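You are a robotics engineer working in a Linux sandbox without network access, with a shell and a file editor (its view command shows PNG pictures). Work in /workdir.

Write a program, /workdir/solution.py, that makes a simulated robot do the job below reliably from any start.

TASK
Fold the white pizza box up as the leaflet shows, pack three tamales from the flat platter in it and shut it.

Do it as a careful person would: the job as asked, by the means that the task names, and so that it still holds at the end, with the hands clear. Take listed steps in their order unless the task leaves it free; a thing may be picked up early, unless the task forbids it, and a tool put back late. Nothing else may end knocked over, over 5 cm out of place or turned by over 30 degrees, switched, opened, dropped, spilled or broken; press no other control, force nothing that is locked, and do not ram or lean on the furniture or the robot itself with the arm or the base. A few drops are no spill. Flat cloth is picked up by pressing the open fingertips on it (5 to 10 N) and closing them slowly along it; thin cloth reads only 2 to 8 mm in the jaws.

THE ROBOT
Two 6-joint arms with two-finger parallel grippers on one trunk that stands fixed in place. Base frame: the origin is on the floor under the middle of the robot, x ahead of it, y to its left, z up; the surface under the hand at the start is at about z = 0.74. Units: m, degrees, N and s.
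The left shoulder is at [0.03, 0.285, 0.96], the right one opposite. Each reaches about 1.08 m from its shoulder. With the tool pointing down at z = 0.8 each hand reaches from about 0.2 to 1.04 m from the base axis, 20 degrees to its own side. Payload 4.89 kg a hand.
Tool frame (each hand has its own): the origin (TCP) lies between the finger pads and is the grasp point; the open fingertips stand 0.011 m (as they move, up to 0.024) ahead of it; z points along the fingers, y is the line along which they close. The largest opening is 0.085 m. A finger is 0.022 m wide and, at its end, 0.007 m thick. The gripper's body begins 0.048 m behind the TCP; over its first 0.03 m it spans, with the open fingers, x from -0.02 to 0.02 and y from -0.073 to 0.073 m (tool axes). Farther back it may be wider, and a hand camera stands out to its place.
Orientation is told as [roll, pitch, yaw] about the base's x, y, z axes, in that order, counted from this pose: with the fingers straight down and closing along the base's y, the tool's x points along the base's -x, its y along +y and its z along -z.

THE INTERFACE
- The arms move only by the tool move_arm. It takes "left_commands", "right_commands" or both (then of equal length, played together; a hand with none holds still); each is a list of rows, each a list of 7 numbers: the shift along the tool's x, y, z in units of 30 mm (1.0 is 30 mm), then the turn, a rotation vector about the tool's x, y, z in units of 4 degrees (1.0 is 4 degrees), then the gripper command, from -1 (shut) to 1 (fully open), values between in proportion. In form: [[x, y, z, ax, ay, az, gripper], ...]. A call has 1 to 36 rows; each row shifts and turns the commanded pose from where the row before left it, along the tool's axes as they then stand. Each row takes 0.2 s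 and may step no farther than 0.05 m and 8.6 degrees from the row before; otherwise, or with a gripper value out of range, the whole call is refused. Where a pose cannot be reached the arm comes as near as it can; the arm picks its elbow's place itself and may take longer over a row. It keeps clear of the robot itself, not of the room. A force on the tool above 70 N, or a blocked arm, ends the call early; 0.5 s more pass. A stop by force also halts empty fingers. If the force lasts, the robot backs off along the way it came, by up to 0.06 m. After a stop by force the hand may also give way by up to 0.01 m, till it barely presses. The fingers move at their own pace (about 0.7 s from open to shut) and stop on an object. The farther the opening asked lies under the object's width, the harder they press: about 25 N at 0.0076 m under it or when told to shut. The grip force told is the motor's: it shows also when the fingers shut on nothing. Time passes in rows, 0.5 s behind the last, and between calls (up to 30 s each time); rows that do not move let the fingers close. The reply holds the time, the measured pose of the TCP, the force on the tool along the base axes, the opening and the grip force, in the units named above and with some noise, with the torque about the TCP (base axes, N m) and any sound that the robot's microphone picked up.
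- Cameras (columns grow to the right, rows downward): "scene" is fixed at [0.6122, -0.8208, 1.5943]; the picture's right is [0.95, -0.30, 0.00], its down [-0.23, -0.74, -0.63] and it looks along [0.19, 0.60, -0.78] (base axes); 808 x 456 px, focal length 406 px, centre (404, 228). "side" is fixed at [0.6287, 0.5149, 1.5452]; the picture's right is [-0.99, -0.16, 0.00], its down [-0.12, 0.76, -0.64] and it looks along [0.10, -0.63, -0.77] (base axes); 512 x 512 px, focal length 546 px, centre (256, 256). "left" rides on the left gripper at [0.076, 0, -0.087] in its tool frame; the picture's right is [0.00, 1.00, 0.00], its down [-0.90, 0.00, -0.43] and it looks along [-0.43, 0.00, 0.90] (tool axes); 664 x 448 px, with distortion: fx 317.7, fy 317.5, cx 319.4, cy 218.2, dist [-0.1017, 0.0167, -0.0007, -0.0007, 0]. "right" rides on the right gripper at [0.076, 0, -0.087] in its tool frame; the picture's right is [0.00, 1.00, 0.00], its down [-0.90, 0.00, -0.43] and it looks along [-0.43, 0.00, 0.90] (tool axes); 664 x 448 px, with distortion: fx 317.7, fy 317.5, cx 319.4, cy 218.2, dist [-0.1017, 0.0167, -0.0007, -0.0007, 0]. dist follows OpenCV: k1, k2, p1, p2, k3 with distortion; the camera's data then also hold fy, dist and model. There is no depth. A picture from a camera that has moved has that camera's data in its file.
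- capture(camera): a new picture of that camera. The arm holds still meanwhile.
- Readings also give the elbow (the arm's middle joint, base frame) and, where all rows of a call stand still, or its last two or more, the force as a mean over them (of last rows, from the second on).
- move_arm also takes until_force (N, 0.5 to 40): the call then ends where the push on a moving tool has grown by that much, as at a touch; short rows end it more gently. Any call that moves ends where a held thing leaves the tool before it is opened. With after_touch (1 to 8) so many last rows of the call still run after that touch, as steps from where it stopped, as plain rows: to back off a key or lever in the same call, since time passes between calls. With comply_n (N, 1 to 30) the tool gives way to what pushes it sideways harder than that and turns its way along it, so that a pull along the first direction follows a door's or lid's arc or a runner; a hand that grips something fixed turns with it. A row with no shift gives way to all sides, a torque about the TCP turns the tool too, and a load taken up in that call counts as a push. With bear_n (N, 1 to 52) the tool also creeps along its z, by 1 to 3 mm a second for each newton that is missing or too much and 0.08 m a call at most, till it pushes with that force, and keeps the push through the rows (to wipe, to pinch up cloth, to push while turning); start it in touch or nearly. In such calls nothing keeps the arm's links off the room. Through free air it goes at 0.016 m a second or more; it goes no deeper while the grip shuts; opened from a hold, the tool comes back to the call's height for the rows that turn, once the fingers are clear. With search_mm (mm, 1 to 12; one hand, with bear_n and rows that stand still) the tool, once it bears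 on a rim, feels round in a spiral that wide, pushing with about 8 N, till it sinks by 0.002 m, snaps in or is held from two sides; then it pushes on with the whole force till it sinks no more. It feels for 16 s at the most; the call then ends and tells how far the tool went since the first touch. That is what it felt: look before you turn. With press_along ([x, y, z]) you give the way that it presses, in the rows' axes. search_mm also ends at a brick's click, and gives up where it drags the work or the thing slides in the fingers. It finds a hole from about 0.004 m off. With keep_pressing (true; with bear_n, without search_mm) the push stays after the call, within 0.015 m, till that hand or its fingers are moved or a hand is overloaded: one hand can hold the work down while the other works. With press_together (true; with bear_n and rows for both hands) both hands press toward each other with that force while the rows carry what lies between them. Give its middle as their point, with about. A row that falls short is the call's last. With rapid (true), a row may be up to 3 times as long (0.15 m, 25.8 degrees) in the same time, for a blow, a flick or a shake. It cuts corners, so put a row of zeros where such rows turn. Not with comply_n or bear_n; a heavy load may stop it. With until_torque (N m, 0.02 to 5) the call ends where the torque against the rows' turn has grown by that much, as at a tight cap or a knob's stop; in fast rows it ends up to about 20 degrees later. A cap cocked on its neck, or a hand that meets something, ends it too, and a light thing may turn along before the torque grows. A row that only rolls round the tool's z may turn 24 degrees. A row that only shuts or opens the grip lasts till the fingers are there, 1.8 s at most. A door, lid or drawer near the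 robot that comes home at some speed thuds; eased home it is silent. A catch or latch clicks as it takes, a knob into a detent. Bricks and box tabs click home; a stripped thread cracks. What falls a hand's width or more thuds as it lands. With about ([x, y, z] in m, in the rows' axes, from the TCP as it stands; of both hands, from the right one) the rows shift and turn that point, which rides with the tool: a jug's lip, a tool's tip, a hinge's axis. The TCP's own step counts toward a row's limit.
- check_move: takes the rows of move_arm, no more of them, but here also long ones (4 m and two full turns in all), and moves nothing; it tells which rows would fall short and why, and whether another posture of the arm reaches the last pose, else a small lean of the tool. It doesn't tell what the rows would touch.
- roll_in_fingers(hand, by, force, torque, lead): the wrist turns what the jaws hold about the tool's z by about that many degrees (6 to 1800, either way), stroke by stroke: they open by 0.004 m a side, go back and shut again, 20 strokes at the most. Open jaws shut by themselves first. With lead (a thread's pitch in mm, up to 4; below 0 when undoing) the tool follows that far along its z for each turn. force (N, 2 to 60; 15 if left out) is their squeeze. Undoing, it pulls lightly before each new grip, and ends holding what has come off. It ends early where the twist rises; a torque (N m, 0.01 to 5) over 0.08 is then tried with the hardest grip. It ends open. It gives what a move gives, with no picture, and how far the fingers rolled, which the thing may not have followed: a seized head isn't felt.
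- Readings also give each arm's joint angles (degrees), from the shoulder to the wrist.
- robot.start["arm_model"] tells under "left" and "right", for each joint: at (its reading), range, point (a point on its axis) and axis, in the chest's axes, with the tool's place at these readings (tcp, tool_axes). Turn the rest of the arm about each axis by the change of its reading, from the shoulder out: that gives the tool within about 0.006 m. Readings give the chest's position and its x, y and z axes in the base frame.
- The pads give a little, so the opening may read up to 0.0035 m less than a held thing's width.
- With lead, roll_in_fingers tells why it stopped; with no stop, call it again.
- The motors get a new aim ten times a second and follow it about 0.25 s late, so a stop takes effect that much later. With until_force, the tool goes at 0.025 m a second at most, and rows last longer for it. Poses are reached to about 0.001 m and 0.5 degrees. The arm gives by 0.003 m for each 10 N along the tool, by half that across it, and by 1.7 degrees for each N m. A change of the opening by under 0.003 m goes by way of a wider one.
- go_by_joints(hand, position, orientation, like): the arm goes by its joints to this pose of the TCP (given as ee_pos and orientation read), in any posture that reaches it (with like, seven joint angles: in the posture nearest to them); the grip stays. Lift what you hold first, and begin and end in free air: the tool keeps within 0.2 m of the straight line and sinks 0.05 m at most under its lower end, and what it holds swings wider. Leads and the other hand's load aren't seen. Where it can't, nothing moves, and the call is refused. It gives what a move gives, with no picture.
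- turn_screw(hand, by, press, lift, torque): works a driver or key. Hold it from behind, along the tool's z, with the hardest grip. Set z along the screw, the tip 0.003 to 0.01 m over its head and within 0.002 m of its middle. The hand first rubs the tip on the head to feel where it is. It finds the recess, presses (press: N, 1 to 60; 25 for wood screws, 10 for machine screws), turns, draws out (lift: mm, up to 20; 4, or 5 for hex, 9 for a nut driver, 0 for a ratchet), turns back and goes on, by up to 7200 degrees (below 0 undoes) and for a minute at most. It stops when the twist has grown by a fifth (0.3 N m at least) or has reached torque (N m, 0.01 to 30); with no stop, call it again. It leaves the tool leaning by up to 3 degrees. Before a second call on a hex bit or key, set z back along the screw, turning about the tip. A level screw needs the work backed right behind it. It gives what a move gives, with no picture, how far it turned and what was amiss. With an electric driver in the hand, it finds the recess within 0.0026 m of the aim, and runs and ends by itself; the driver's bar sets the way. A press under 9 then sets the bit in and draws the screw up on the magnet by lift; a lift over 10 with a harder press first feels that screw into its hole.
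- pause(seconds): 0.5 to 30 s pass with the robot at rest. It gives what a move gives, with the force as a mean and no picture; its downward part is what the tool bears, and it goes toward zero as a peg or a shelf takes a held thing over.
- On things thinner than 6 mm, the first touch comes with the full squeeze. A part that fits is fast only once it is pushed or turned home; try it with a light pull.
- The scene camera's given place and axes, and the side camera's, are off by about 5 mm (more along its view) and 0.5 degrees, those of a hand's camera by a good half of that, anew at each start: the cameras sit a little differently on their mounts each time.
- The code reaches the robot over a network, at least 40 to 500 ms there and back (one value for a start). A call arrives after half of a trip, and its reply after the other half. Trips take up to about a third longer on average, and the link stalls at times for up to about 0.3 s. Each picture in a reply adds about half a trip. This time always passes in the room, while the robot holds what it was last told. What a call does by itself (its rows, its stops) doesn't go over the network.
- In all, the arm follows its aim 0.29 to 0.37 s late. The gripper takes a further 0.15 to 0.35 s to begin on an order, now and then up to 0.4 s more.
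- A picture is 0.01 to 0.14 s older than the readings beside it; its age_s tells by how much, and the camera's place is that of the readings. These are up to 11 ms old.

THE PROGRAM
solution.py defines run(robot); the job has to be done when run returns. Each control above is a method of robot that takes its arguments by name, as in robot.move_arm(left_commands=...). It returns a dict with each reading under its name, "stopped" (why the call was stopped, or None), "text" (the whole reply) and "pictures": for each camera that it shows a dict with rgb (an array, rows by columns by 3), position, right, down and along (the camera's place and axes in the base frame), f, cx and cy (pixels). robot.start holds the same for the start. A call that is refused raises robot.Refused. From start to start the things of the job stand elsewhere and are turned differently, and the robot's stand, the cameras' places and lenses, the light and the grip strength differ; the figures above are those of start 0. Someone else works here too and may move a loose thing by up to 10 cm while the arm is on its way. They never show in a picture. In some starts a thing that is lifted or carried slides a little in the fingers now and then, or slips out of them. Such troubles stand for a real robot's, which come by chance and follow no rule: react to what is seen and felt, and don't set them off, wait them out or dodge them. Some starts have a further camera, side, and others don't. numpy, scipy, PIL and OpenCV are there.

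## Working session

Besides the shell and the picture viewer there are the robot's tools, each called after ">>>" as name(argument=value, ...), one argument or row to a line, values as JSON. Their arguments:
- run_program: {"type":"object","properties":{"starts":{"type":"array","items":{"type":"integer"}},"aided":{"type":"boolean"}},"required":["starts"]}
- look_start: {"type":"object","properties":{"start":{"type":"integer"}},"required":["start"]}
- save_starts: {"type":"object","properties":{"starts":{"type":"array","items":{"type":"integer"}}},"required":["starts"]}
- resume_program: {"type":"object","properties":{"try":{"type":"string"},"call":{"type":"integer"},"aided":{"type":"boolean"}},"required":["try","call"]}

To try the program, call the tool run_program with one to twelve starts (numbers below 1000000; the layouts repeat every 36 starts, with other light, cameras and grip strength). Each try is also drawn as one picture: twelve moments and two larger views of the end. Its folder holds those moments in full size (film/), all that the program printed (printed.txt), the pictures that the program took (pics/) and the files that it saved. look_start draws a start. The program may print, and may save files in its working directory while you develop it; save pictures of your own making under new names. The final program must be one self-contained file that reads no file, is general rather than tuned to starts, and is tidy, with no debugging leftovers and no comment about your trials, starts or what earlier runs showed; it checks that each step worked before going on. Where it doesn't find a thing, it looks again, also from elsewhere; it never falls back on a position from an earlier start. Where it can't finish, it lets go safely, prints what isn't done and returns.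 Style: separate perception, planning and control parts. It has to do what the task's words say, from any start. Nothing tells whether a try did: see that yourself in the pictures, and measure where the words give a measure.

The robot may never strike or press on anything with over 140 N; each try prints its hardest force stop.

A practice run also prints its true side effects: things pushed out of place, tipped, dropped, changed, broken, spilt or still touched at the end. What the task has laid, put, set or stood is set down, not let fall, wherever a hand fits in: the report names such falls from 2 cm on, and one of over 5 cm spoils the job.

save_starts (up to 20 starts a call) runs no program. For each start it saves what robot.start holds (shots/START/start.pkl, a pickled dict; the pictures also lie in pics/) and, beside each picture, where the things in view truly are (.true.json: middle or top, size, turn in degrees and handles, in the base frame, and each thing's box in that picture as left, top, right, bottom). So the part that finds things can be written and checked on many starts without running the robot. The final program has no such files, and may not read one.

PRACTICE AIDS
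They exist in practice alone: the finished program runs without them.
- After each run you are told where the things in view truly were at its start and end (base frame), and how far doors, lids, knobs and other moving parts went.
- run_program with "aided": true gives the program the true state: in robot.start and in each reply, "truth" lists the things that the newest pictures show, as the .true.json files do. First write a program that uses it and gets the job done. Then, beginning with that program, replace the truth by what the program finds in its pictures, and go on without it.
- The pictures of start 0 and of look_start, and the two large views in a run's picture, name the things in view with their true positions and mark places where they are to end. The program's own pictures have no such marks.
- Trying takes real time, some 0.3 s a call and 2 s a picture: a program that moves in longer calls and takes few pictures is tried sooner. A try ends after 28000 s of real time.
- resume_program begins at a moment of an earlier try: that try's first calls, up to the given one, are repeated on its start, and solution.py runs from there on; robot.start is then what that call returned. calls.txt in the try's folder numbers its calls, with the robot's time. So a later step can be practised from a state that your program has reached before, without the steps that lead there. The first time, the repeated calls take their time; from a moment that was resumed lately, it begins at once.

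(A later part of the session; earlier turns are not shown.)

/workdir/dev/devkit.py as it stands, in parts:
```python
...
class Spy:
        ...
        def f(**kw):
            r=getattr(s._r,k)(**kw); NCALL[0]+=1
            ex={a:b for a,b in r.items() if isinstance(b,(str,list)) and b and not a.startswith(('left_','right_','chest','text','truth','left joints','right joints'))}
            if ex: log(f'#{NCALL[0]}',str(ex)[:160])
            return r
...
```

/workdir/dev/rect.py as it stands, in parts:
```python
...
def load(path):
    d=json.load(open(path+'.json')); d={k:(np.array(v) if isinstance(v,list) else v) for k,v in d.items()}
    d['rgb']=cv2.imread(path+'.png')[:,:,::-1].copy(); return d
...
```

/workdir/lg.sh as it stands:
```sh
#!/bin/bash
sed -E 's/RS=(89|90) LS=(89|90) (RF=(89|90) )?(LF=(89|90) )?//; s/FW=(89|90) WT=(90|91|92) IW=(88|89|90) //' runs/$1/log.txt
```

>>> run_program(
  starts=[0,36,72,108],
  aided=true,
)

```text
start 0: the program crashed; ended at 457 s after 259 calls; force stops 0; side effects: none; picture: runs/028_start0/film.png
truly, at the start (base frame, m): white pizza box middle [0.751, -0.257, 0.741], turned -171.0 degrees; tamale middle [0.725, 0.111, 0.759], turned 137.0 degrees; white pizza box inside top [0.751, -0.258, 0.743], turned -171.0 degrees; tamale middle [0.835, 0.214, 0.759], turned 136.0 degrees; tamale middle [0.78, 0.162, 0.759], turned 131.0 degrees; white pizza box right side middle [0.639, -0.274, 0.741], turned to 0.0 degrees (shut 90.0, open 0.0); white pizza box right back ear middle [0.657, -0.39, 0.741], turned to 0.0 degrees (shut 90.0, open 0.0); white pizza box right front ear middle [0.621, -0.158, 0.741], turned to -0.0 degrees (shut 90.0, open 0.0); flat platter middle [0.78, 0.162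, 0.744], turned 133.0 degrees; white pizza box back wall middle [0.769, -0.373, 0.741], turned to -0.0 degrees (shut 90.0, open 0.0); white pizza box front wall middle [0.733, -0.14, 0.741], turned to -0.0 degrees (shut 90.0, open 0.0); white pizza box right lid wing middle [0.685, -0.504, 0.741], turned to 0.0 degrees (shut 90.0, open 0.0); white pizza box wall top middle [0.728, -0.11, 0.741], turned to -0.0 degrees (shut 90.0, open 0.0); white pizza box inner wall middle [0.724, -0.081, 0.741], turned to -0.0 degrees (shut 90.0, open 0.0); white pizza box lid middle [0.786, -0.485, 0.741], turned to 0.0 degrees (shut 90.0, open 0.0); white pizza box left side middle [0.863, -0.239, 0.741], turned to 0.0 degrees (shut 90.0, open 0.0)
truly, at the end (base frame, m): white pizza box middle [0.681, -0.121, 0.741], turned -180.0 degrees; tamale middle [0.681, -0.074, 0.754], turned -180.0 degrees; white pizza box inside top [0.681, -0.123, 0.743], turned -180.0 degrees; tamale middle [0.681, -0.13, 0.754], turned -180.0 degrees; tamale middle [0.68, -0.184, 0.754], turned -179.0 degrees; white pizza box wall top middle [0.681, -0.033, 0.795], turned to 90.3 degrees (shut 90.0, open 0.0); white pizza box front wall middle [0.681, -0.03, 0.768], turned to 89.5 degrees (shut 90.0, open 0.0); white pizza box inner wall middle [0.681, -0.037, 0.768], turned to 89.0 degrees (shut 90.0, open 0.0); white pizza box lid flap middle [0.681, -0.041, 0.769], turned to 86.3 degrees (shut 90.0, open 0.0); white pizza box left front ear middle [0.738, -0.033, 0.768], turned to 89.6 degrees (shut 90.0, open 0.0); white pizza box right front ear middle [0.623, -0.033, 0.768], turned to 89.6 degrees (shut 90.0, open 0.0); white pizza box lid middle [0.681, -0.128, 0.793], turned to 93.5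 degrees (shut 90.0, open 0.0); white pizza box left lid wing middle [0.762, -0.125, 0.772], turned to 94.5 degrees (shut 90.0, open 0.0); white pizza box right lid wing middle [0.599, -0.126, 0.772], turned to 89.7 degrees (shut 90.0, open 0.0); white pizza box left side middle [0.768, -0.121, 0.768], turned to 89.5 degrees (shut 90.0, open 0.0); white pizza box right side middle [0.595, -0.122, 0.768], turned to 89.5 degrees (shut 90.0, open 0.0)
truly, parts that move: white pizza box right side turns from 90 (shut) to 0 (open) degrees: 0 at the start, 0 to 148.3 on the way, 89.5 at the end; white pizza box right back ear turns from 90 (shut) to 0 (open) degrees: 0 at the start, -33.8 to 164.5 on the way, 89.5 at the end; white pizza box right front ear turns from 90 (shut) to 0 (open) degrees: -0 at the start, -33.9 to 165.4 on the way, 89.6 at the end; white pizza box back wall turns from 90 (shut) to 0 (open) degrees: -0 at the start, -0.9 to 90.5 on the way, 87.6 at the end; white pizza box front wall turns from 90 (shut) to 0 (open) degrees: -0 at the start, -0.1 to 92.3 on the way, 89.5 at the end; white pizza box right lid wing turns from 90 (shut) to 0 (open) degrees: 0 at the start, 0 to 162.5 on the way, 89.7 at the end; white pizza box wall top turns from 90 (shut) to 0 (open) degrees: -0 at the start, -0 to 97.3 on the way, 90.3 at the end; white pizza box inner wall turns from 90 (shut) to 0 (open) degrees: -0 at the start, -0 to 109.1 on the way, 89 at the end
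Traceback (most recent call last):
  File "solution.py", line 480, in run
    J.lid_up(); J.shut(fl)
                ~~~~~~^^^^
  File "solution.py", line 471, in shut
    s.go(push,A.raised(push,10),A.raised(push,100),step=20); A.wait(5); s.look('end'); tell(A,'end')
                                                                                       ~~~~^^^^^^^^^
  File "solution.py", line 221, in tell
    log(f"#{NCALL[0]} {r['time_s']:.0f}s [{tag}]",*b,*o,'|L',f('left'),'|R',f('right'),*snd)
                       ~^^^^^^^^^^
KeyError: 'time_s'

start 36: the program crashed; ended at 545 s after 252 calls; force stops 0; side effects: none; picture: runs/028_start36/film.png
truly, at the start (base frame, m): white pizza box middle [0.751, -0.257, 0.741], turned -171.0 degrees; tamale middle [0.725, 0.111, 0.759], turned 137.0 degrees; white pizza box inside top [0.751, -0.258, 0.743], turned -171.0 degrees; tamale middle [0.835, 0.214, 0.759], turned 136.0 degrees; tamale middle [0.78, 0.162, 0.759], turned 131.0 degrees; white pizza box right front ear middle [0.621, -0.158, 0.741], turned to -0.0 degrees (shut 90.0, open 0.0); white pizza box right side middle [0.639, -0.274, 0.741], turned to 0.0 degrees (shut 90.0, open 0.0); white pizza box front wall middle [0.733, -0.14, 0.741], turned to -0.0 degrees (shut 90.0, open 0.0); white pizza box wall top middle [0.728, -0.11, 0.741], turned to -0.0 degrees (shut 90.0, open 0.0); white pizza box inner wall middle [0.724, -0.081, 0.741], turned to -0.0 degrees (shut 90.0, open 0.0); white pizza box right back ear middle [0.657, -0.39, 0.741], turned to 0.0 degrees (shut 90.0, open 0.0); flat platter middle [0.78, 0.162, 0.744], turned 133.0 degrees; white pizza box back wall middle [0.769, -0.373, 0.741], turned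 to -0.0 degrees (shut 90.0, open 0.0); white pizza box left front ear middle [0.845, -0.123, 0.741], turned to -0.0 degrees (shut 90.0, open 0.0); white pizza box left side middle [0.863, -0.239, 0.741], turned to 0.0 degrees (shut 90.0, open 0.0); white pizza box right lid wing middle [0.685, -0.504, 0.741], turned to 0.0 degrees (shut 90.0, open 0.0)
truly, at the end (base frame, m): white pizza box middle [0.675, -0.121, 0.741], turned -180.0 degrees; tamale middle [0.675, -0.074, 0.754], turned -180.0 degrees; white pizza box inside top [0.675, -0.123, 0.743], turned -180.0 degrees; tamale middle [0.675, -0.129, 0.754], turned 180.0 degrees; tamale middle [0.675, -0.184, 0.754], turned -180.0 degrees; white pizza box wall top middle [0.675, -0.033, 0.795], turned to 85.2 degrees (shut 90.0, open 0.0); white pizza box front wall middle [0.675, -0.029, 0.768], turned to 89.5 degrees (shut 90.0, open 0.0); white pizza box inner wall middle [0.675, -0.037, 0.769], turned to 94.0 degrees (shut 90.0, open 0.0); white pizza box lid flap middle [0.675, -0.041, 0.768], turned to 86.2 degrees (shut 90.0, open 0.0); white pizza box right front ear middle [0.617, -0.033, 0.768], turned to 89.6 degrees (shut 90.0, open 0.0); white pizza box left front ear middle [0.732, -0.033, 0.768], turned to 89.6 degrees (shut 90.0, open 0.0); white pizza box lid middle [0.675, -0.128, 0.792], turned to 93.6 degrees (shut 90.0, open 0.0); white pizza box right lid wing middle [0.593, -0.125, 0.772], turned to 89.4 degrees (shut 90.0, open 0.0); white pizza box left lid wing middle [0.756, -0.125, 0.772], turned to 93.2 degrees (shut 90.0, open 0.0); white pizza box right side middle [0.588, -0.121, 0.768], turned to 89.5 degrees (shut 90.0, open 0.0); white pizza box left side middle [0.762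, -0.121, 0.768], turned to 89.5 degrees (shut 90.0, open 0.0)
truly, parts that move: white pizza box right front ear turns from 90 (shut) to 0 (open) degrees: -0 at the start, -48.7 to 167 on the way, 89.6 at the end; white pizza box right side turns from 90 (shut) to 0 (open) degrees: 0 at the start, -0.1 to 152 on the way, 89.5 at the end; white pizza box front wall turns from 90 (shut) to 0 (open) degrees: -0 at the start, -0.1 to 90.8 on the way, 89.5 at the end; white pizza box wall top turns from 90 (shut) to 0 (open) degrees: -0 at the start, -0 to 97.3 on the way, 85.2 at the end; white pizza box inner wall turns from 90 (shut) to 0 (open) degrees: -0 at the start, -0 to 108.8 on the way, 94 at the end; white pizza box right back ear turns from 90 (shut) to 0 (open) degrees: 0 at the start, -48.6 to 165.7 on the way, 89.8 at the end; white pizza box back wall turns from 90 (shut) to 0 (open) degrees: -0 at the start, -0.1 to 90.5 on the way, 87.2 at the end; white pizza box left front ear turns from 90 (shut) to 0 (open) degrees: -0 at the start, -27.9 to 161.3 on the way, 89.6 at the end
Traceback (most recent call last):
  File "solution.py", line 480, in run
    J.lid_up(); J.shut(fl)
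                ~~~~~~^^^^
  File "solution.py", line 471, in shut
    s.go(push,A.raised(push,10),A.raised(push,100),step=20); A.wait(5); s.look('end'); tell(A,'end')
                                                                                       ~~~~^^^^^^^^^
  File "solution.py", line 221, in tell
    log(f"#{NCALL[0]} {r['time_s']:.0f}s [{tag}]",*b,*o,'|L',f('left'),'|R',f('right'),*snd)
                       ~^^^^^^^^^^
KeyError: 'time_s'

start 72: the program crashed; ended at 429 s after 254 calls; force stops 0; side effects: none; picture: runs/028_start72/film.png
truly, at the start (base frame, m): white pizza box middle [0.751, -0.257, 0.741], turned -171.0 degrees; tamale middle [0.725, 0.111, 0.759], turned 137.0 degrees; white pizza box inside top [0.751, -0.258, 0.743], turned -171.0 degrees; tamale middle [0.835, 0.214, 0.759], turned 136.0 degrees; tamale middle [0.78, 0.162, 0.759], turned 131.0 degrees; white pizza box right front ear middle [0.621, -0.158, 0.741], turned to -0.0 degrees (shut 90.0, open 0.0); white pizza box right side middle [0.639, -0.274, 0.741], turned to 0.0 degrees (shut 90.0, open 0.0); white pizza box front wall middle [0.733, -0.14, 0.741], turned to -0.0 degrees (shut 90.0, open 0.0); white pizza box wall top middle [0.728, -0.11, 0.741], turned to -0.0 degrees (shut 90.0, open 0.0); flat platter middle [0.78, 0.162, 0.744], turned 133.0 degrees; white pizza box inner wall middle [0.724, -0.081, 0.741], turned to -0.0 degrees (shut 90.0, open 0.0); white pizza box right back ear middle [0.657, -0.39, 0.741], turned to 0.0 degrees (shut 90.0, open 0.0); white pizza box back wall middle [0.769, -0.373, 0.741], turned to -0.0 degrees (shut 90.0, open 0.0); white pizza box left front ear middle [0.845, -0.123, 0.741],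 turned to -0.0 degrees (shut 90.0, open 0.0); white pizza box left side middle [0.863, -0.239, 0.741], turned to 0.0 degrees (shut 90.0, open 0.0); white pizza box left back ear middle [0.881, -0.355, 0.741], turned to 0.0 degrees (shut 90.0, open 0.0)
truly, at the end (base frame, m): white pizza box middle [0.676, -0.117, 0.741], turned -180.0 degrees; tamale middle [0.675, -0.069, 0.754], turned 180.0 degrees; white pizza box inside top [0.676, -0.118, 0.743], turned -180.0 degrees; tamale middle [0.676, -0.125, 0.754], turned 180.0 degrees; tamale middle [0.677, -0.18, 0.754], turned -180.0 degrees; white pizza box wall top middle [0.676, -0.028, 0.795], turned to 89.1 degrees (shut 90.0, open 0.0); white pizza box front wall middle [0.676, -0.025, 0.768], turned to 89.5 degrees (shut 90.0, open 0.0); white pizza box inner wall middle [0.676, -0.032, 0.768], turned to 90.2 degrees (shut 90.0, open 0.0); white pizza box lid flap middle [0.676, -0.037, 0.767], turned to 85.7 degrees (shut 90.0, open 0.0); white pizza box left front ear middle [0.733, -0.028, 0.768], turned to 89.6 degrees (shut 90.0, open 0.0); white pizza box right front ear middle [0.618, -0.028, 0.768], turned to 89.6 degrees (shut 90.0, open 0.0); white pizza box lid middle [0.676, -0.124, 0.792], turned to 94.1 degrees (shut 90.0, open 0.0); white pizza box left lid wing middle [0.757, -0.121, 0.771], turned to 93.0 degrees (shut 90.0, open 0.0); white pizza box right lid wing middle [0.594, -0.121, 0.771], turned to 89.7 degrees (shut 90.0, open 0.0); white pizza box right side middle [0.589, -0.117, 0.768], turned to 89.6 degrees (shut 90.0, open 0.0); white pizza box left side middle [0.763, -0.117, 0.768], turned to 89.6 degrees (shut 90.0, open 0.0)
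truly, parts that move: white pizza box right front ear turns from 90 (shut) to 0 (open) degrees: -0 at the start, -46.9 to 163.3 on the way, 89.6 at the end; white pizza box right side turns from 90 (shut) to 0 (open) degrees: 0 at the start, 0 to 151.6 on the way, 89.6 at the end; white pizza box front wall turns from 90 (shut) to 0 (open) degrees: -0 at the start, -0.1 to 91 on the way, 89.5 at the end; white pizza box wall top turns from 90 (shut) to 0 (open) degrees: -0 at the start, -0 to 97.3 on the way, 89.1 at the end; white pizza box inner wall turns from 90 (shut) to 0 (open) degrees: -0 at the start, -0.2 to 109.9 on the way, 90.2 at the end; white pizza box right back ear turns from 90 (shut) to 0 (open) degrees: 0 at the start, -46.8 to 160.4 on the way, 89.5 at the end; white pizza box back wall turns from 90 (shut) to 0 (open) degrees: -0 at the start, -0.9 to 90.5 on the way, 88.8 at the end; white pizza box left front ear turns from 90 (shut) to 0 (open) degrees: -0 at the start, -26 to 163.3 on the way, 89.6 at the end
Traceback (most recent call last):
  File "solution.py", line 480, in run
    J.lid_up(); J.shut(fl)
                ~~~~~~^^^^
  File "solution.py", line 471, in shut
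    s.go(push,A.raised(push,10),A.raised(push,100),step=20); A.wait(5); s.look('end'); tell(A,'end')
                                                                                       ~~~~^^^^^^^^^
  File "solution.py", line 221, in tell
    log(f"#{NCALL[0]} {r['time_s']:.0f}s [{tag}]",*b,*o,'|L',f('left'),'|R',f('right'),*snd)
                       ~^^^^^^^^^^
KeyError: 'time_s'

start 108: the program crashed; ended at 532 s after 254 calls; force stops 0; side effects: none; picture: runs/028_start108/film.png
truly, at the start (base frame, m): white pizza box middle [0.751, -0.257, 0.741], turned -171.0 degrees; tamale middle [0.725, 0.111, 0.759], turned 137.0 degrees; white pizza box inside top [0.751, -0.258, 0.743], turned -171.0 degrees; tamale middle [0.835, 0.214, 0.759], turned 136.0 degrees; tamale middle [0.78, 0.162, 0.759], turned 131.0 degrees; white pizza box right front ear middle [0.621, -0.158, 0.741], turned to -0.0 degrees (shut 90.0, open 0.0); white pizza box right side middle [0.639, -0.274, 0.741], turned to 0.0 degrees (shut 90.0, open 0.0); white pizza box right back ear middle [0.657, -0.39, 0.741], turned to 0.0 degrees (shut 90.0, open 0.0); white pizza box front wall middle [0.733, -0.14, 0.741], turned to -0.0 degrees (shut 90.0, open 0.0); white pizza box wall top middle [0.728, -0.11, 0.741], turned to -0.0 degrees (shut 90.0, open 0.0); white pizza box inner wall middle [0.724, -0.081, 0.741], turned to -0.0 degrees (shut 90.0, open 0.0); white pizza box back wall middle [0.769, -0.373, 0.741], turned to -0.0 degrees (shut 90.0, open 0.0); flat platter middle [0.78, 0.162, 0.744], turned 133.0 degrees; white pizza box left front ear middle [0.845, -0.123, 0.741], turned to -0.0 degrees (shut 90.0, open 0.0); white pizza box left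 side middle [0.863, -0.239, 0.741], turned to 0.0 degrees (shut 90.0, open 0.0); white pizza box right lid wing middle [0.685, -0.504, 0.741], turned to 0.0 degrees (shut 90.0, open 0.0)
truly, at the end (base frame, m): white pizza box middle [0.681, -0.12, 0.741], turned 180.0 degrees; tamale middle [0.68, -0.072, 0.754], turned 180.0 degrees; white pizza box inside top [0.68, -0.121, 0.743], turned 180.0 degrees; tamale middle [0.681, -0.128, 0.754], turned -180.0 degrees; tamale middle [0.679, -0.183, 0.754], turned 180.0 degrees; white pizza box wall top middle [0.681, -0.031, 0.794], turned to 91.2 degrees (shut 90.0, open 0.0); white pizza box front wall middle [0.681, -0.028, 0.768], turned to 89.5 degrees (shut 90.0, open 0.0); white pizza box inner wall middle [0.681, -0.035, 0.768], turned to 88.0 degrees (shut 90.0, open 0.0); white pizza box lid flap middle [0.681, -0.04, 0.767], turned to 85.7 degrees (shut 90.0, open 0.0); white pizza box left front ear middle [0.738, -0.032, 0.768], turned to 89.6 degrees (shut 90.0, open 0.0); white pizza box right front ear middle [0.624, -0.031, 0.768], turned to 89.6 degrees (shut 90.0, open 0.0); white pizza box lid middle [0.68, -0.127, 0.792], turned to 94.0 degrees (shut 90.0, open 0.0); white pizza box left lid wing middle [0.761, -0.124, 0.771], turned to 94.0 degrees (shut 90.0, open 0.0); white pizza box right lid wing middle [0.598, -0.124, 0.771], turned to 89.7 degrees (shut 90.0, open 0.0); white pizza box left side middle [0.767, -0.12, 0.768], turned to 89.6 degrees (shut 90.0, open 0.0); white pizza box right side middle [0.594, -0.119, 0.768], turned to 89.6 degrees (shut 90.0, open 0.0)
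truly, parts that move: white pizza box right front ear turns from 90 (shut) to 0 (open) degrees: -0 at the start, -45.4 to 165.5 on the way, 89.6 at the end; white pizza box right side turns from 90 (shut) to 0 (open) degrees: 0 at the start, 0 to 151.1 on the way, 89.6 at the end; white pizza box right back ear turns from 90 (shut) to 0 (open) degrees: 0 at the start, -45.4 to 163.1 on the way, 89.4 at the end; white pizza box front wall turns from 90 (shut) to 0 (open) degrees: -0 at the start, -0.1 to 90.8 on the way, 89.5 at the end; white pizza box wall top turns from 90 (shut) to 0 (open) degrees: -0 at the start, -0 to 97.4 on the way, 91.2 at the end; white pizza box inner wall turns from 90 (shut) to 0 (open) degrees: -0 at the start, -0 to 109.8 on the way, 88 at the end; white pizza box back wall turns from 90 (shut) to 0 (open) degrees: -0 at the start, -1.3 to 90.5 on the way, 87.4 at the end; white pizza box left front ear turns from 90 (shut) to 0 (open) degrees: -0 at the start, -31.2 to 164 on the way, 89.6 at the end
Traceback (most recent call last):
  File "solution.py", line 480, in run
    J.lid_up(); J.shut(fl)
                ~~~~~~^^^^
  File "solution.py", line 471, in shut
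    s.go(push,A.raised(push,10),A.raised(push,100),step=20); A.wait(5); s.look('end'); tell(A,'end')
                                                                                       ~~~~^^^^^^^^^
  File "solution.py", line 221, in tell
    log(f"#{NCALL[0]} {r['time_s']:.0f}s [{tag}]",*b,*o,'|L',f('left'),'|R',f('right'),*snd)
                       ~^^^^^^^^^^
KeyError: 'time_s'
```

```bash
cd /workdir; ./lg.sh 028_start36 | grep -v "^\[(" | cut -c1-170 | awk 'NR<48 || /lid|flap|taken|back|bent|tuck|top|off|pressed/' | cut -c1-150; ls runs/028_start0/*.pkl | xargs -n1 basename | tr '\n' ' '; python3 -c "
import pickle
o=pickle.load(open('runs/028_start0/look_01_dragged.pkl','rb'))
print({k:v for k,v in o[0][1].items() if k!='rgb'}); print({k:v for k,v in o[0][2].items() if k!='truth'})"
```

```text
variant 3
#2 6s [press] 751,-257,-171 |L 1.0,1.2,12 |R -8,-2.7,19
#3 10s [dragged] 679,-208,-179 |L 5,-4,12 |R 7,-5,20
#4 12s [up] 677,-207,-179 |L 0.6,0.2,1.0 |R -0.4,0.0,-0.2
#15 32s [push -6 z=-6.1] 679,-208,-179 |L 3,0.4,22 |R -13,-3,6
#16 36s [lift] 681,-207,-178 RS=51 |L 6,1.4,21 |R -11,-1.6,6
#17 39s [rel] 681,-207,-178 RS=22 |L 5,2.4,22 |R -0.2,0.1,0.2
#21 50s [held] 682,-207,-178 RS=152 RF=-48 RB=-48 |L 6,2.0,21 |R -9,-0.2,8
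#22 53s [rel] 682,-207,-178 RS=88 RF=-23 RB=-23 |L 5,1.7,23 |R 0.2,-0.1,-0.8
#28 64s [push -2 z=0.0] 678,-208,-179 RS=88 RF=-23 RB=-23 |L -2.0,3,24 |R 13,-2.4,2.3
#29 69s [lift] 677,-208,-179 RS=88 LS=51 RF=-23 RB=-23 |L -4,3,24 |R 10,-2.7,5
#30 71s [rel] 677,-208,-179 RS=88 LS=22 RF=-23 RB=-23 |L -4,3.0,24 |R 0.1,-0.6,0.1
#34 82s [held] 677,-208,-179 RS=88 LS=147 RF=-23 LF=-28 RB=-23 LB=-28 |L -3,2.7,24 |R 8,1.4,11
#35 84s [rel] 677,-208,-179 RS=88 LS=86 RF=-23 LF=-12 RB=-23 LB=-12 |L -5,1.2,24 |R -0.6,-0.1,0.1
#46 105s [ear] 678,-208,-179 RS=85 LS=86 RF=-23 LF=-12 RB=166 LB=-12 |L -3,1.9,14 |R 0.1,0.5,0.1
#47 107s [rel] 678,-208,-179 RS=85 LS=86 RF=-23 LF=-12 RB=90 |L -3,1.8,14 |R 0.0,-0.1,-0.8
#48 113s [ear] 678,-208,-179 RS=85 LS=84 RF=-23 LF=-12 RB=90 LB=160 |L -1.6,2.0,14 |R -0.8,0.1,0.2
#49 115s [rel] 678,-208,-179 RS=85 LS=83 RF=-23 LF=-12 RB=90 LB=86 |L -2.8,2.1,15 |R 0.1,-0.5,-0.2
#60 136s [ear] 678,-208,-179 RS=85 LS=83 RF=167 LF=-12 RB=90 LB=86 |L 0.4,-0.9,0.1 |R -3,0.4,15
#61 139s [rel] 678,-208,-179 RS=85 LS=83 RF=91 LF=-12 RB=90 LB=86 |L 0.3,-0.3,-0.5 |R -3,1.2,14
#62 145s [ear] 678,-208,-179 RS=85 LS=84 RF=91 LF=161 RB=90 LB=86 |L -0.4,0.1,0.2 |R -4,-1.8,15
#63 147s [rel] 678,-208,-179 RS=85 LS=83 RF=91 LF=87 RB=90 LB=86 |L -0.3,-0.2,0.5 |R -3,1.0,15
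#76 169s [push -2 z=0.1] 679,-209,-179 RS=85 LS=83 RF=91 LF=87 RB=90 LB=86 |L -2.0,14,6 |R -5,-1.5,28
#77 177s [lift] 680,-210,-179 RS=85 LS=83 RF=91 LF=87 RB=90 LB=86 FW=36 WT=23 IW=13 |L 0.5,3,1.3 |R -6,-2.5,28
#78 178s [rel] 680,-210,-179 RS=85 LS=83 RF=91 LF=87 RB=90 LB=86 FW=11 WT=8 |L 0.3,0.5,-0.2 |R -4,-4,28
#83 190s [up] 680,-210,-179 RS=85 LS=83 RF=90 LF=88 RB=90 LB=86 FW=84 WT=14 IW=5 |L 0.1,0.5,1.2 |R -3,-2.2,28
#84 193s [roll30] 680,-210,-179 RS=85 LS=83 RF=91 LF=92 RB=90 LB=86 FW=90 WT=21 IW=11 |L -0.6,-0.4,6 |R -3.0,-2.6,28
#85 195s [roll60] 680,-210,-179 RS=85 LS=83 RF=95 LF=95 RB=90 LB=86 FW=91 WT=44 IW=13 |L 0.6,0.2,4 |R -3,-1.8,28
#86 198s [roll90] 680,-210,-179 RS=86 LS=86 RF=93 LF=93 RB=90 LB=86 FW=87 WT=76 IW=13 |L -2.2,-1.5,4 |R -2.9,-4,28
#87 200s [roll(-59, 44)] 680,-210,-179 RB=90 LB=86 FW=86 WT=94 IW=14 |L 0.6,-0.7,6 |R -4,-4,28
#88 202s [roll(-63, 30)] 680,-210,-179 RB=90 LB=86 FW=88 WT=97 IW=41 |L 2.2,-4,4 |R -2.8,-2.3,27
#92 209s [pinch 18.5] 680,-208,-179 RB=90 LB=86 FW=89 WT=86 IW=79 |L 0.5,-4,-0.6 |R -2.2,0.3,27
#94 {'stopped': 'stopped in row 8 (left hand): the held thing left the tool; the commanded pose is now the measured one', 'stopped in row 8 (left hand
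#95 215s [pinch 15.7] 680,-208,-179 RB=90 LB=86 FW=89 WT=77 IW=93 |L 1.7,1.5,-3 |R -2.3,-1.0,29
#97 222s [pinch 9.4] 680,-208,-179 RS=89 LS=88 RF=90 LF=90 RB=90 LB=86 FW=90 WT=71 IW=109 |L -1.3,3,0.0 |R -2.0,-0.7,28
#100 228s [over] 681,-210,-179 RS=89 LS=88 RF=90 LF=90 RB=90 LB=86 FW=90 WT=72 IW=109 |L 0.1,0.3,0.0 |R -0.2,0.3,-0.1
#101 {'heard': 'click, click'}
#101 231s [press52 9.7] 680,-210,-179,t1 RB=90 LB=86 FW=90 WT=80 IW=100 |L 0.4,-0.2,-1.9 |R -2.0,0.0,12 heard:click, click
#102 232s [press45 9.7] 681,-210,-179 RB=90 LB=86 FW=90 WT=86 IW=95 |L -0.2,-0.4,2.9 |R -2.8,-0.7,23
#104 238s [off] 681,-210,-179 RB=90 LB=86 FW=90 WT=88 IW=93 |L 0.0,-1.3,3 |R -0.1,0.2,0.2
#106 242s [carried] 674,-115,-180 FW=90 WT=86 IW=93 |L 0.5,0.2,-0.2 |R -0.5,0.7,-0.1
#119 268s [push -6 z=-6.2] 675,-116,-180 RB=90 LB=86 WT=86 IW=93 |L -2.6,2.6,25 |R -8,-0.9,1.1
#120 273s [lift] 676,-116,-180 RB=90 LB=86 WT=86 IW=93 RW=47 |L 1.3,1.3,24 |R -9,0.6,4
#121 275s [rel] 676,-116,-180 RB=90 LB=86 WT=86 IW=93 RW=20 |L -0.9,0.8,26 |R 0.2,-0.3,0.5
#125 286s [held] 675,-116,-179 RB=90 LB=86 WT=86 IW=93 RW=159 |L 1.3,-0.9,24 |R 0.1,2.0,4
#126 289s [rel] 675,-116,-179 RB=90 LB=86 WT=86 IW=93 RW=93 |L 1.7,-0.6,25 |R -0.4,-0.9,0.3
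#133 303s [push -2 z=0.1] 675,-116,-180 RB=90 LB=86 IW=93 RW=93 |L -2.2,1.6,26 |R 12,-1.5,0.4
#175 {'stopped': "stopped in row 7 (left hand): the force on the tool changed by as much as was asked; the commanded pose now lies on the row's line, 
#195 {'stopped': "stopped in row 8 (left hand): the force on the tool changed by as much as was asked; the commanded pose now lies on the row's line, 
#213 {'stopped': "stopped in row 8 (left hand): the force on the tool changed by as much as was asked; the commanded pose now lies on the row's line, 
#230 492s [back up] 675,-114,-180 FW=90 WT=86 IW=94 LID=10 RW=89 LW=94 FL=53 |L 0.0,0.4,-0.3 |R 0.6,-0.2,-0.1
#233 502s [lid60] 675,-114,-180 FW=90 WT=85 IW=94 BW=90 LID=59 RW=89 LW=94 FL=53 |L 0.8,0.4,0.1 |R 0.8,0.0,1.0
#236 507s [over flap] 675,-114,-180 FW=90 WT=85 IW=94 LID=59 RW=89 LW=94 FL=53 |L -1.2,0.0,-0.2 |R 0.1,-0.4,0.7
#237 509s [taken] 675,-114,-180 FW=90 WT=85 IW=94 LID=62 RW=89 LW=94 FL=57 |L 0.3,0.0,0.6 |R -0.7,0.1,-0.2
#238 513s [backstop] 675,-114,-180 RF=90 LF=90 RB=90 LB=90 FW=90 WT=85 IW=94 BW=90 LID=62 RW=89 FL=58 |L -1.0,0.9,0.1 |R -0.1,0.6,0.3
#239 518s [bent] 675,-114,-180 RF=90 LF=90 RB=90 LB=89 FW=90 WT=85 IW=94 BW=87 LID=74 RW=89 FL=107 |L -1.1,3,2.5 |R -0.1,-4,0.7
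#240 521s [tucked] 675,-114,-180 RF=90 LF=90 RB=90 LB=89 FW=90 WT=85 IW=94 BW=87 LID=82 RW=89 FL=107 |L 0.0,3,0.4 |R 0.3,-3,-0.2
#243 526s [on top] 675,-121,-180 FW=90 WT=85 IW=94 LID=82 RW=89 LW=94 FL=92 |L -0.3,0.2,0.2 |R 0.1,0.1,0.2
#245 531s [left off] 675,-121,-180 FW=90 WT=85 IW=94 LID=83 RW=89 LW=93 FL=92 |L -0.3,-0.1,-0.2 |R -0.1,0.4,0.1
#248 535s [pressed] 675,-121,-180 FW=90 WT=85 IW=94 LID=93 RW=89 LW=93 FL=87 |L 0.2,0.4,0.8 |R -0.7,0.5,1.0
look_01_dragged.pkl look_02_flank.pkl look_03_lifted.pkl look_04_flank.pkl look_05_lifted.pkl look_06_flanked.pkl look_07_ear.pkl look_08_eared.pkl look_09_ear.pkl look_10_eared.pkl look_11_front.pkl look_12_raised.pkl look_13_rolled.pkl look_14_locked.pkl look_15_flank.pkl look_16_lifted.pkl look_17_flank.pkl look_18_lifted.pkl look_19_flanked.pkl look_20_flap.pkl look_21_flapped.pkl look_22_pick.pkl look_23_place.pkl look_24_placed.pkl look_25_pick.pkl look_26_place.pkl look_27_placed.pkl look_28_pick.pkl look_29_place.pkl look_30_placed.pkl look_31_lid.pkl look_32_lidup.pkl look_33_lid60.pkl look_34_tucked.pkl look_35_leftoff.pkl look_36_end.pkl {'position': array([ 0.5718, -0.0483,  0.9146]), 'right': array([ 0.0345,  0.9394, -0.3413]), 'down': array([0.8289, 0.1638, 0.5349]), 'along': array([ 0.5583, -0.3013, -0.773 ]), 'f': 317.7, 'cx': 319.4, 'cy': 218.2, 'fy': 317.5, 'dist': array([-0.1017,  0.0167, -0.0007, -0.0007,  0.    ]), 'model': 'radial', 'age_s': 0.031}
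{'stopped': None, 'text': 'taken', 'taken': ''}
```

```bash
cd /workdir; cat > dev/lk.py <<'E'
import pickle,cv2,numpy as np,sys,glob
run=sys.argv[1]; sc=float(sys.argv[2]); cols=int(sys.argv[3]); F=[]
for a in sys.argv[4:]:
    n=a.rstrip('lr'); f=glob.glob(f'/workdir/runs/{run}/look_{int(n):02d}_*.pkl')[0]
    for h,p,r in pickle.load(open(f,'rb')):
        if a[-1] in 'lr' and h[0]!=a[-1]: continue
        im=cv2.resize(p['rgb'],None,fx=sc,fy=sc,interpolation=cv2.INTER_AREA if sc<1 else cv2.INTER_CUBIC); cv2.putText(im,f.split('look_')[1][:-4]+' '+h[0],(3,14),0,.5,(255,255,0)); F.append(im)
F+=[F[0]*0]*(-len(F)%cols)
cv2.imwrite('/workdir/pics/a.png',np.vstack([np.hstack(F[i:i+cols]) for i in range(0,len(F),cols)])[:,:,::-1])
E
python3 dev/lk.py 028_start0 0.62 4 1 2 4 6 7 8 11 12
```

```text
(no output)
```

View /workdir/pics/a.png

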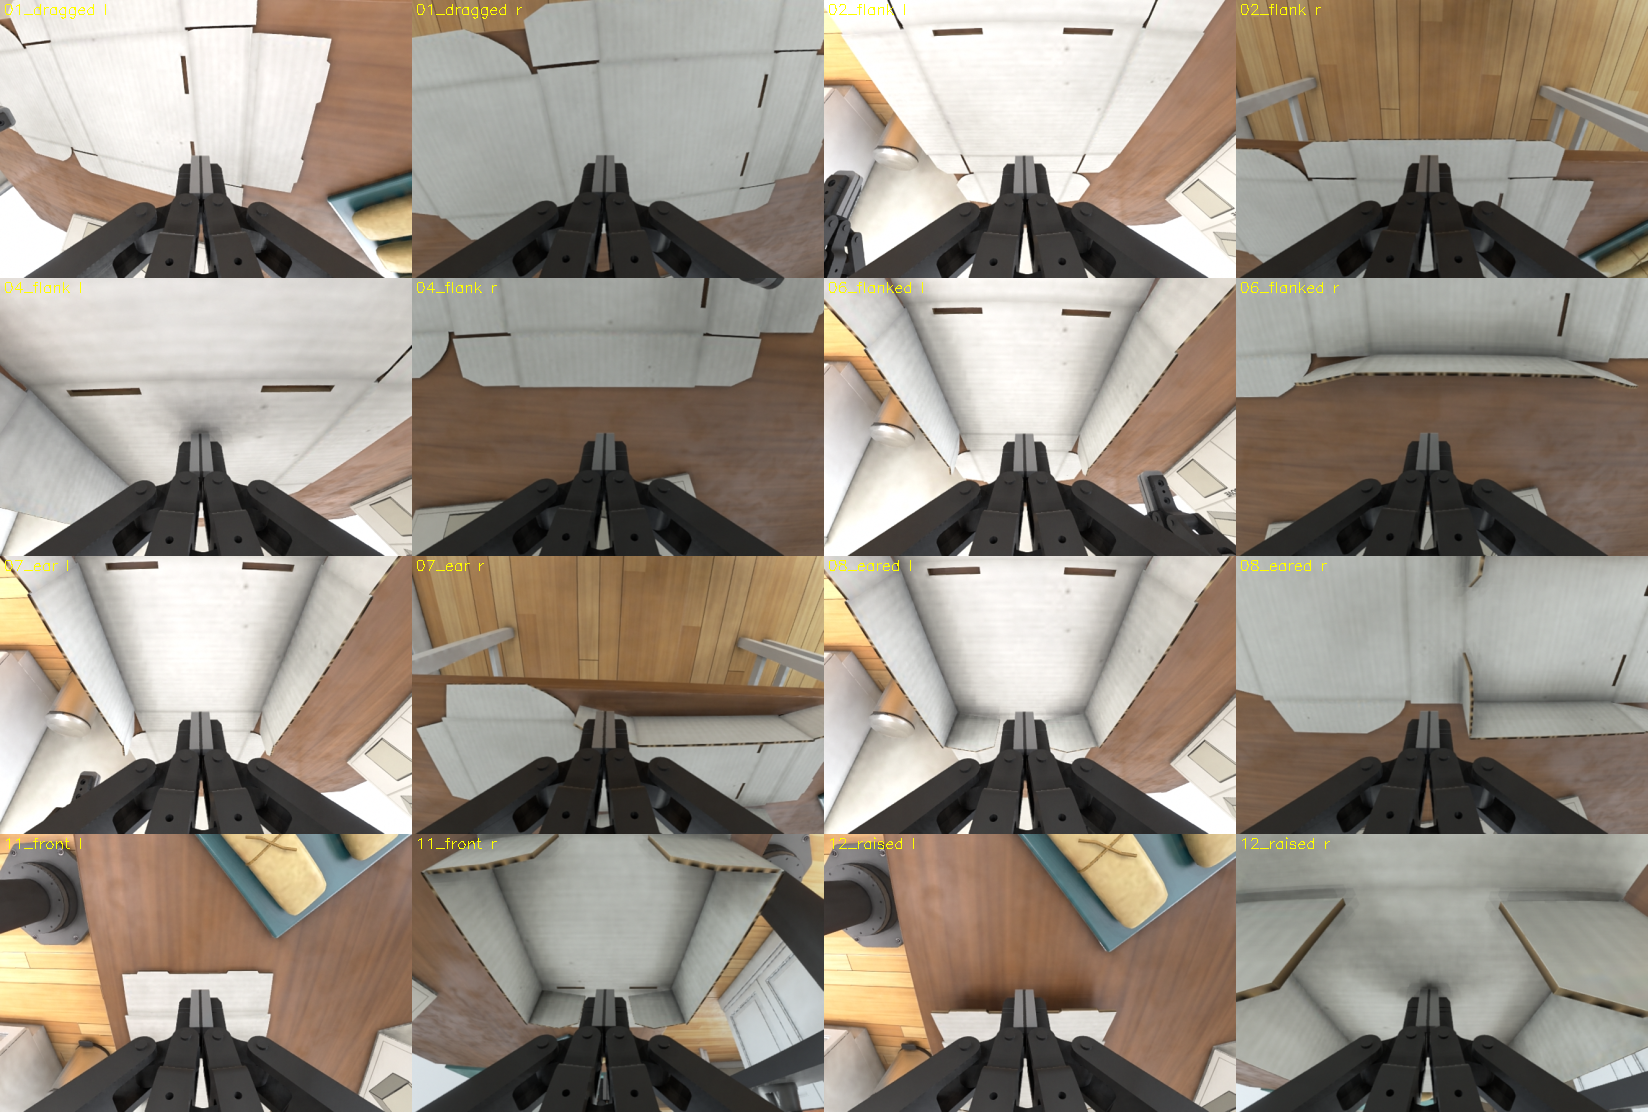

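```bash
cd /workdir; python3 dev/lk.py 028_start72 0.62 4 13 14 19 21 22l 23l 30l 31r 32 33 35 36
```

```text
(no output)
```

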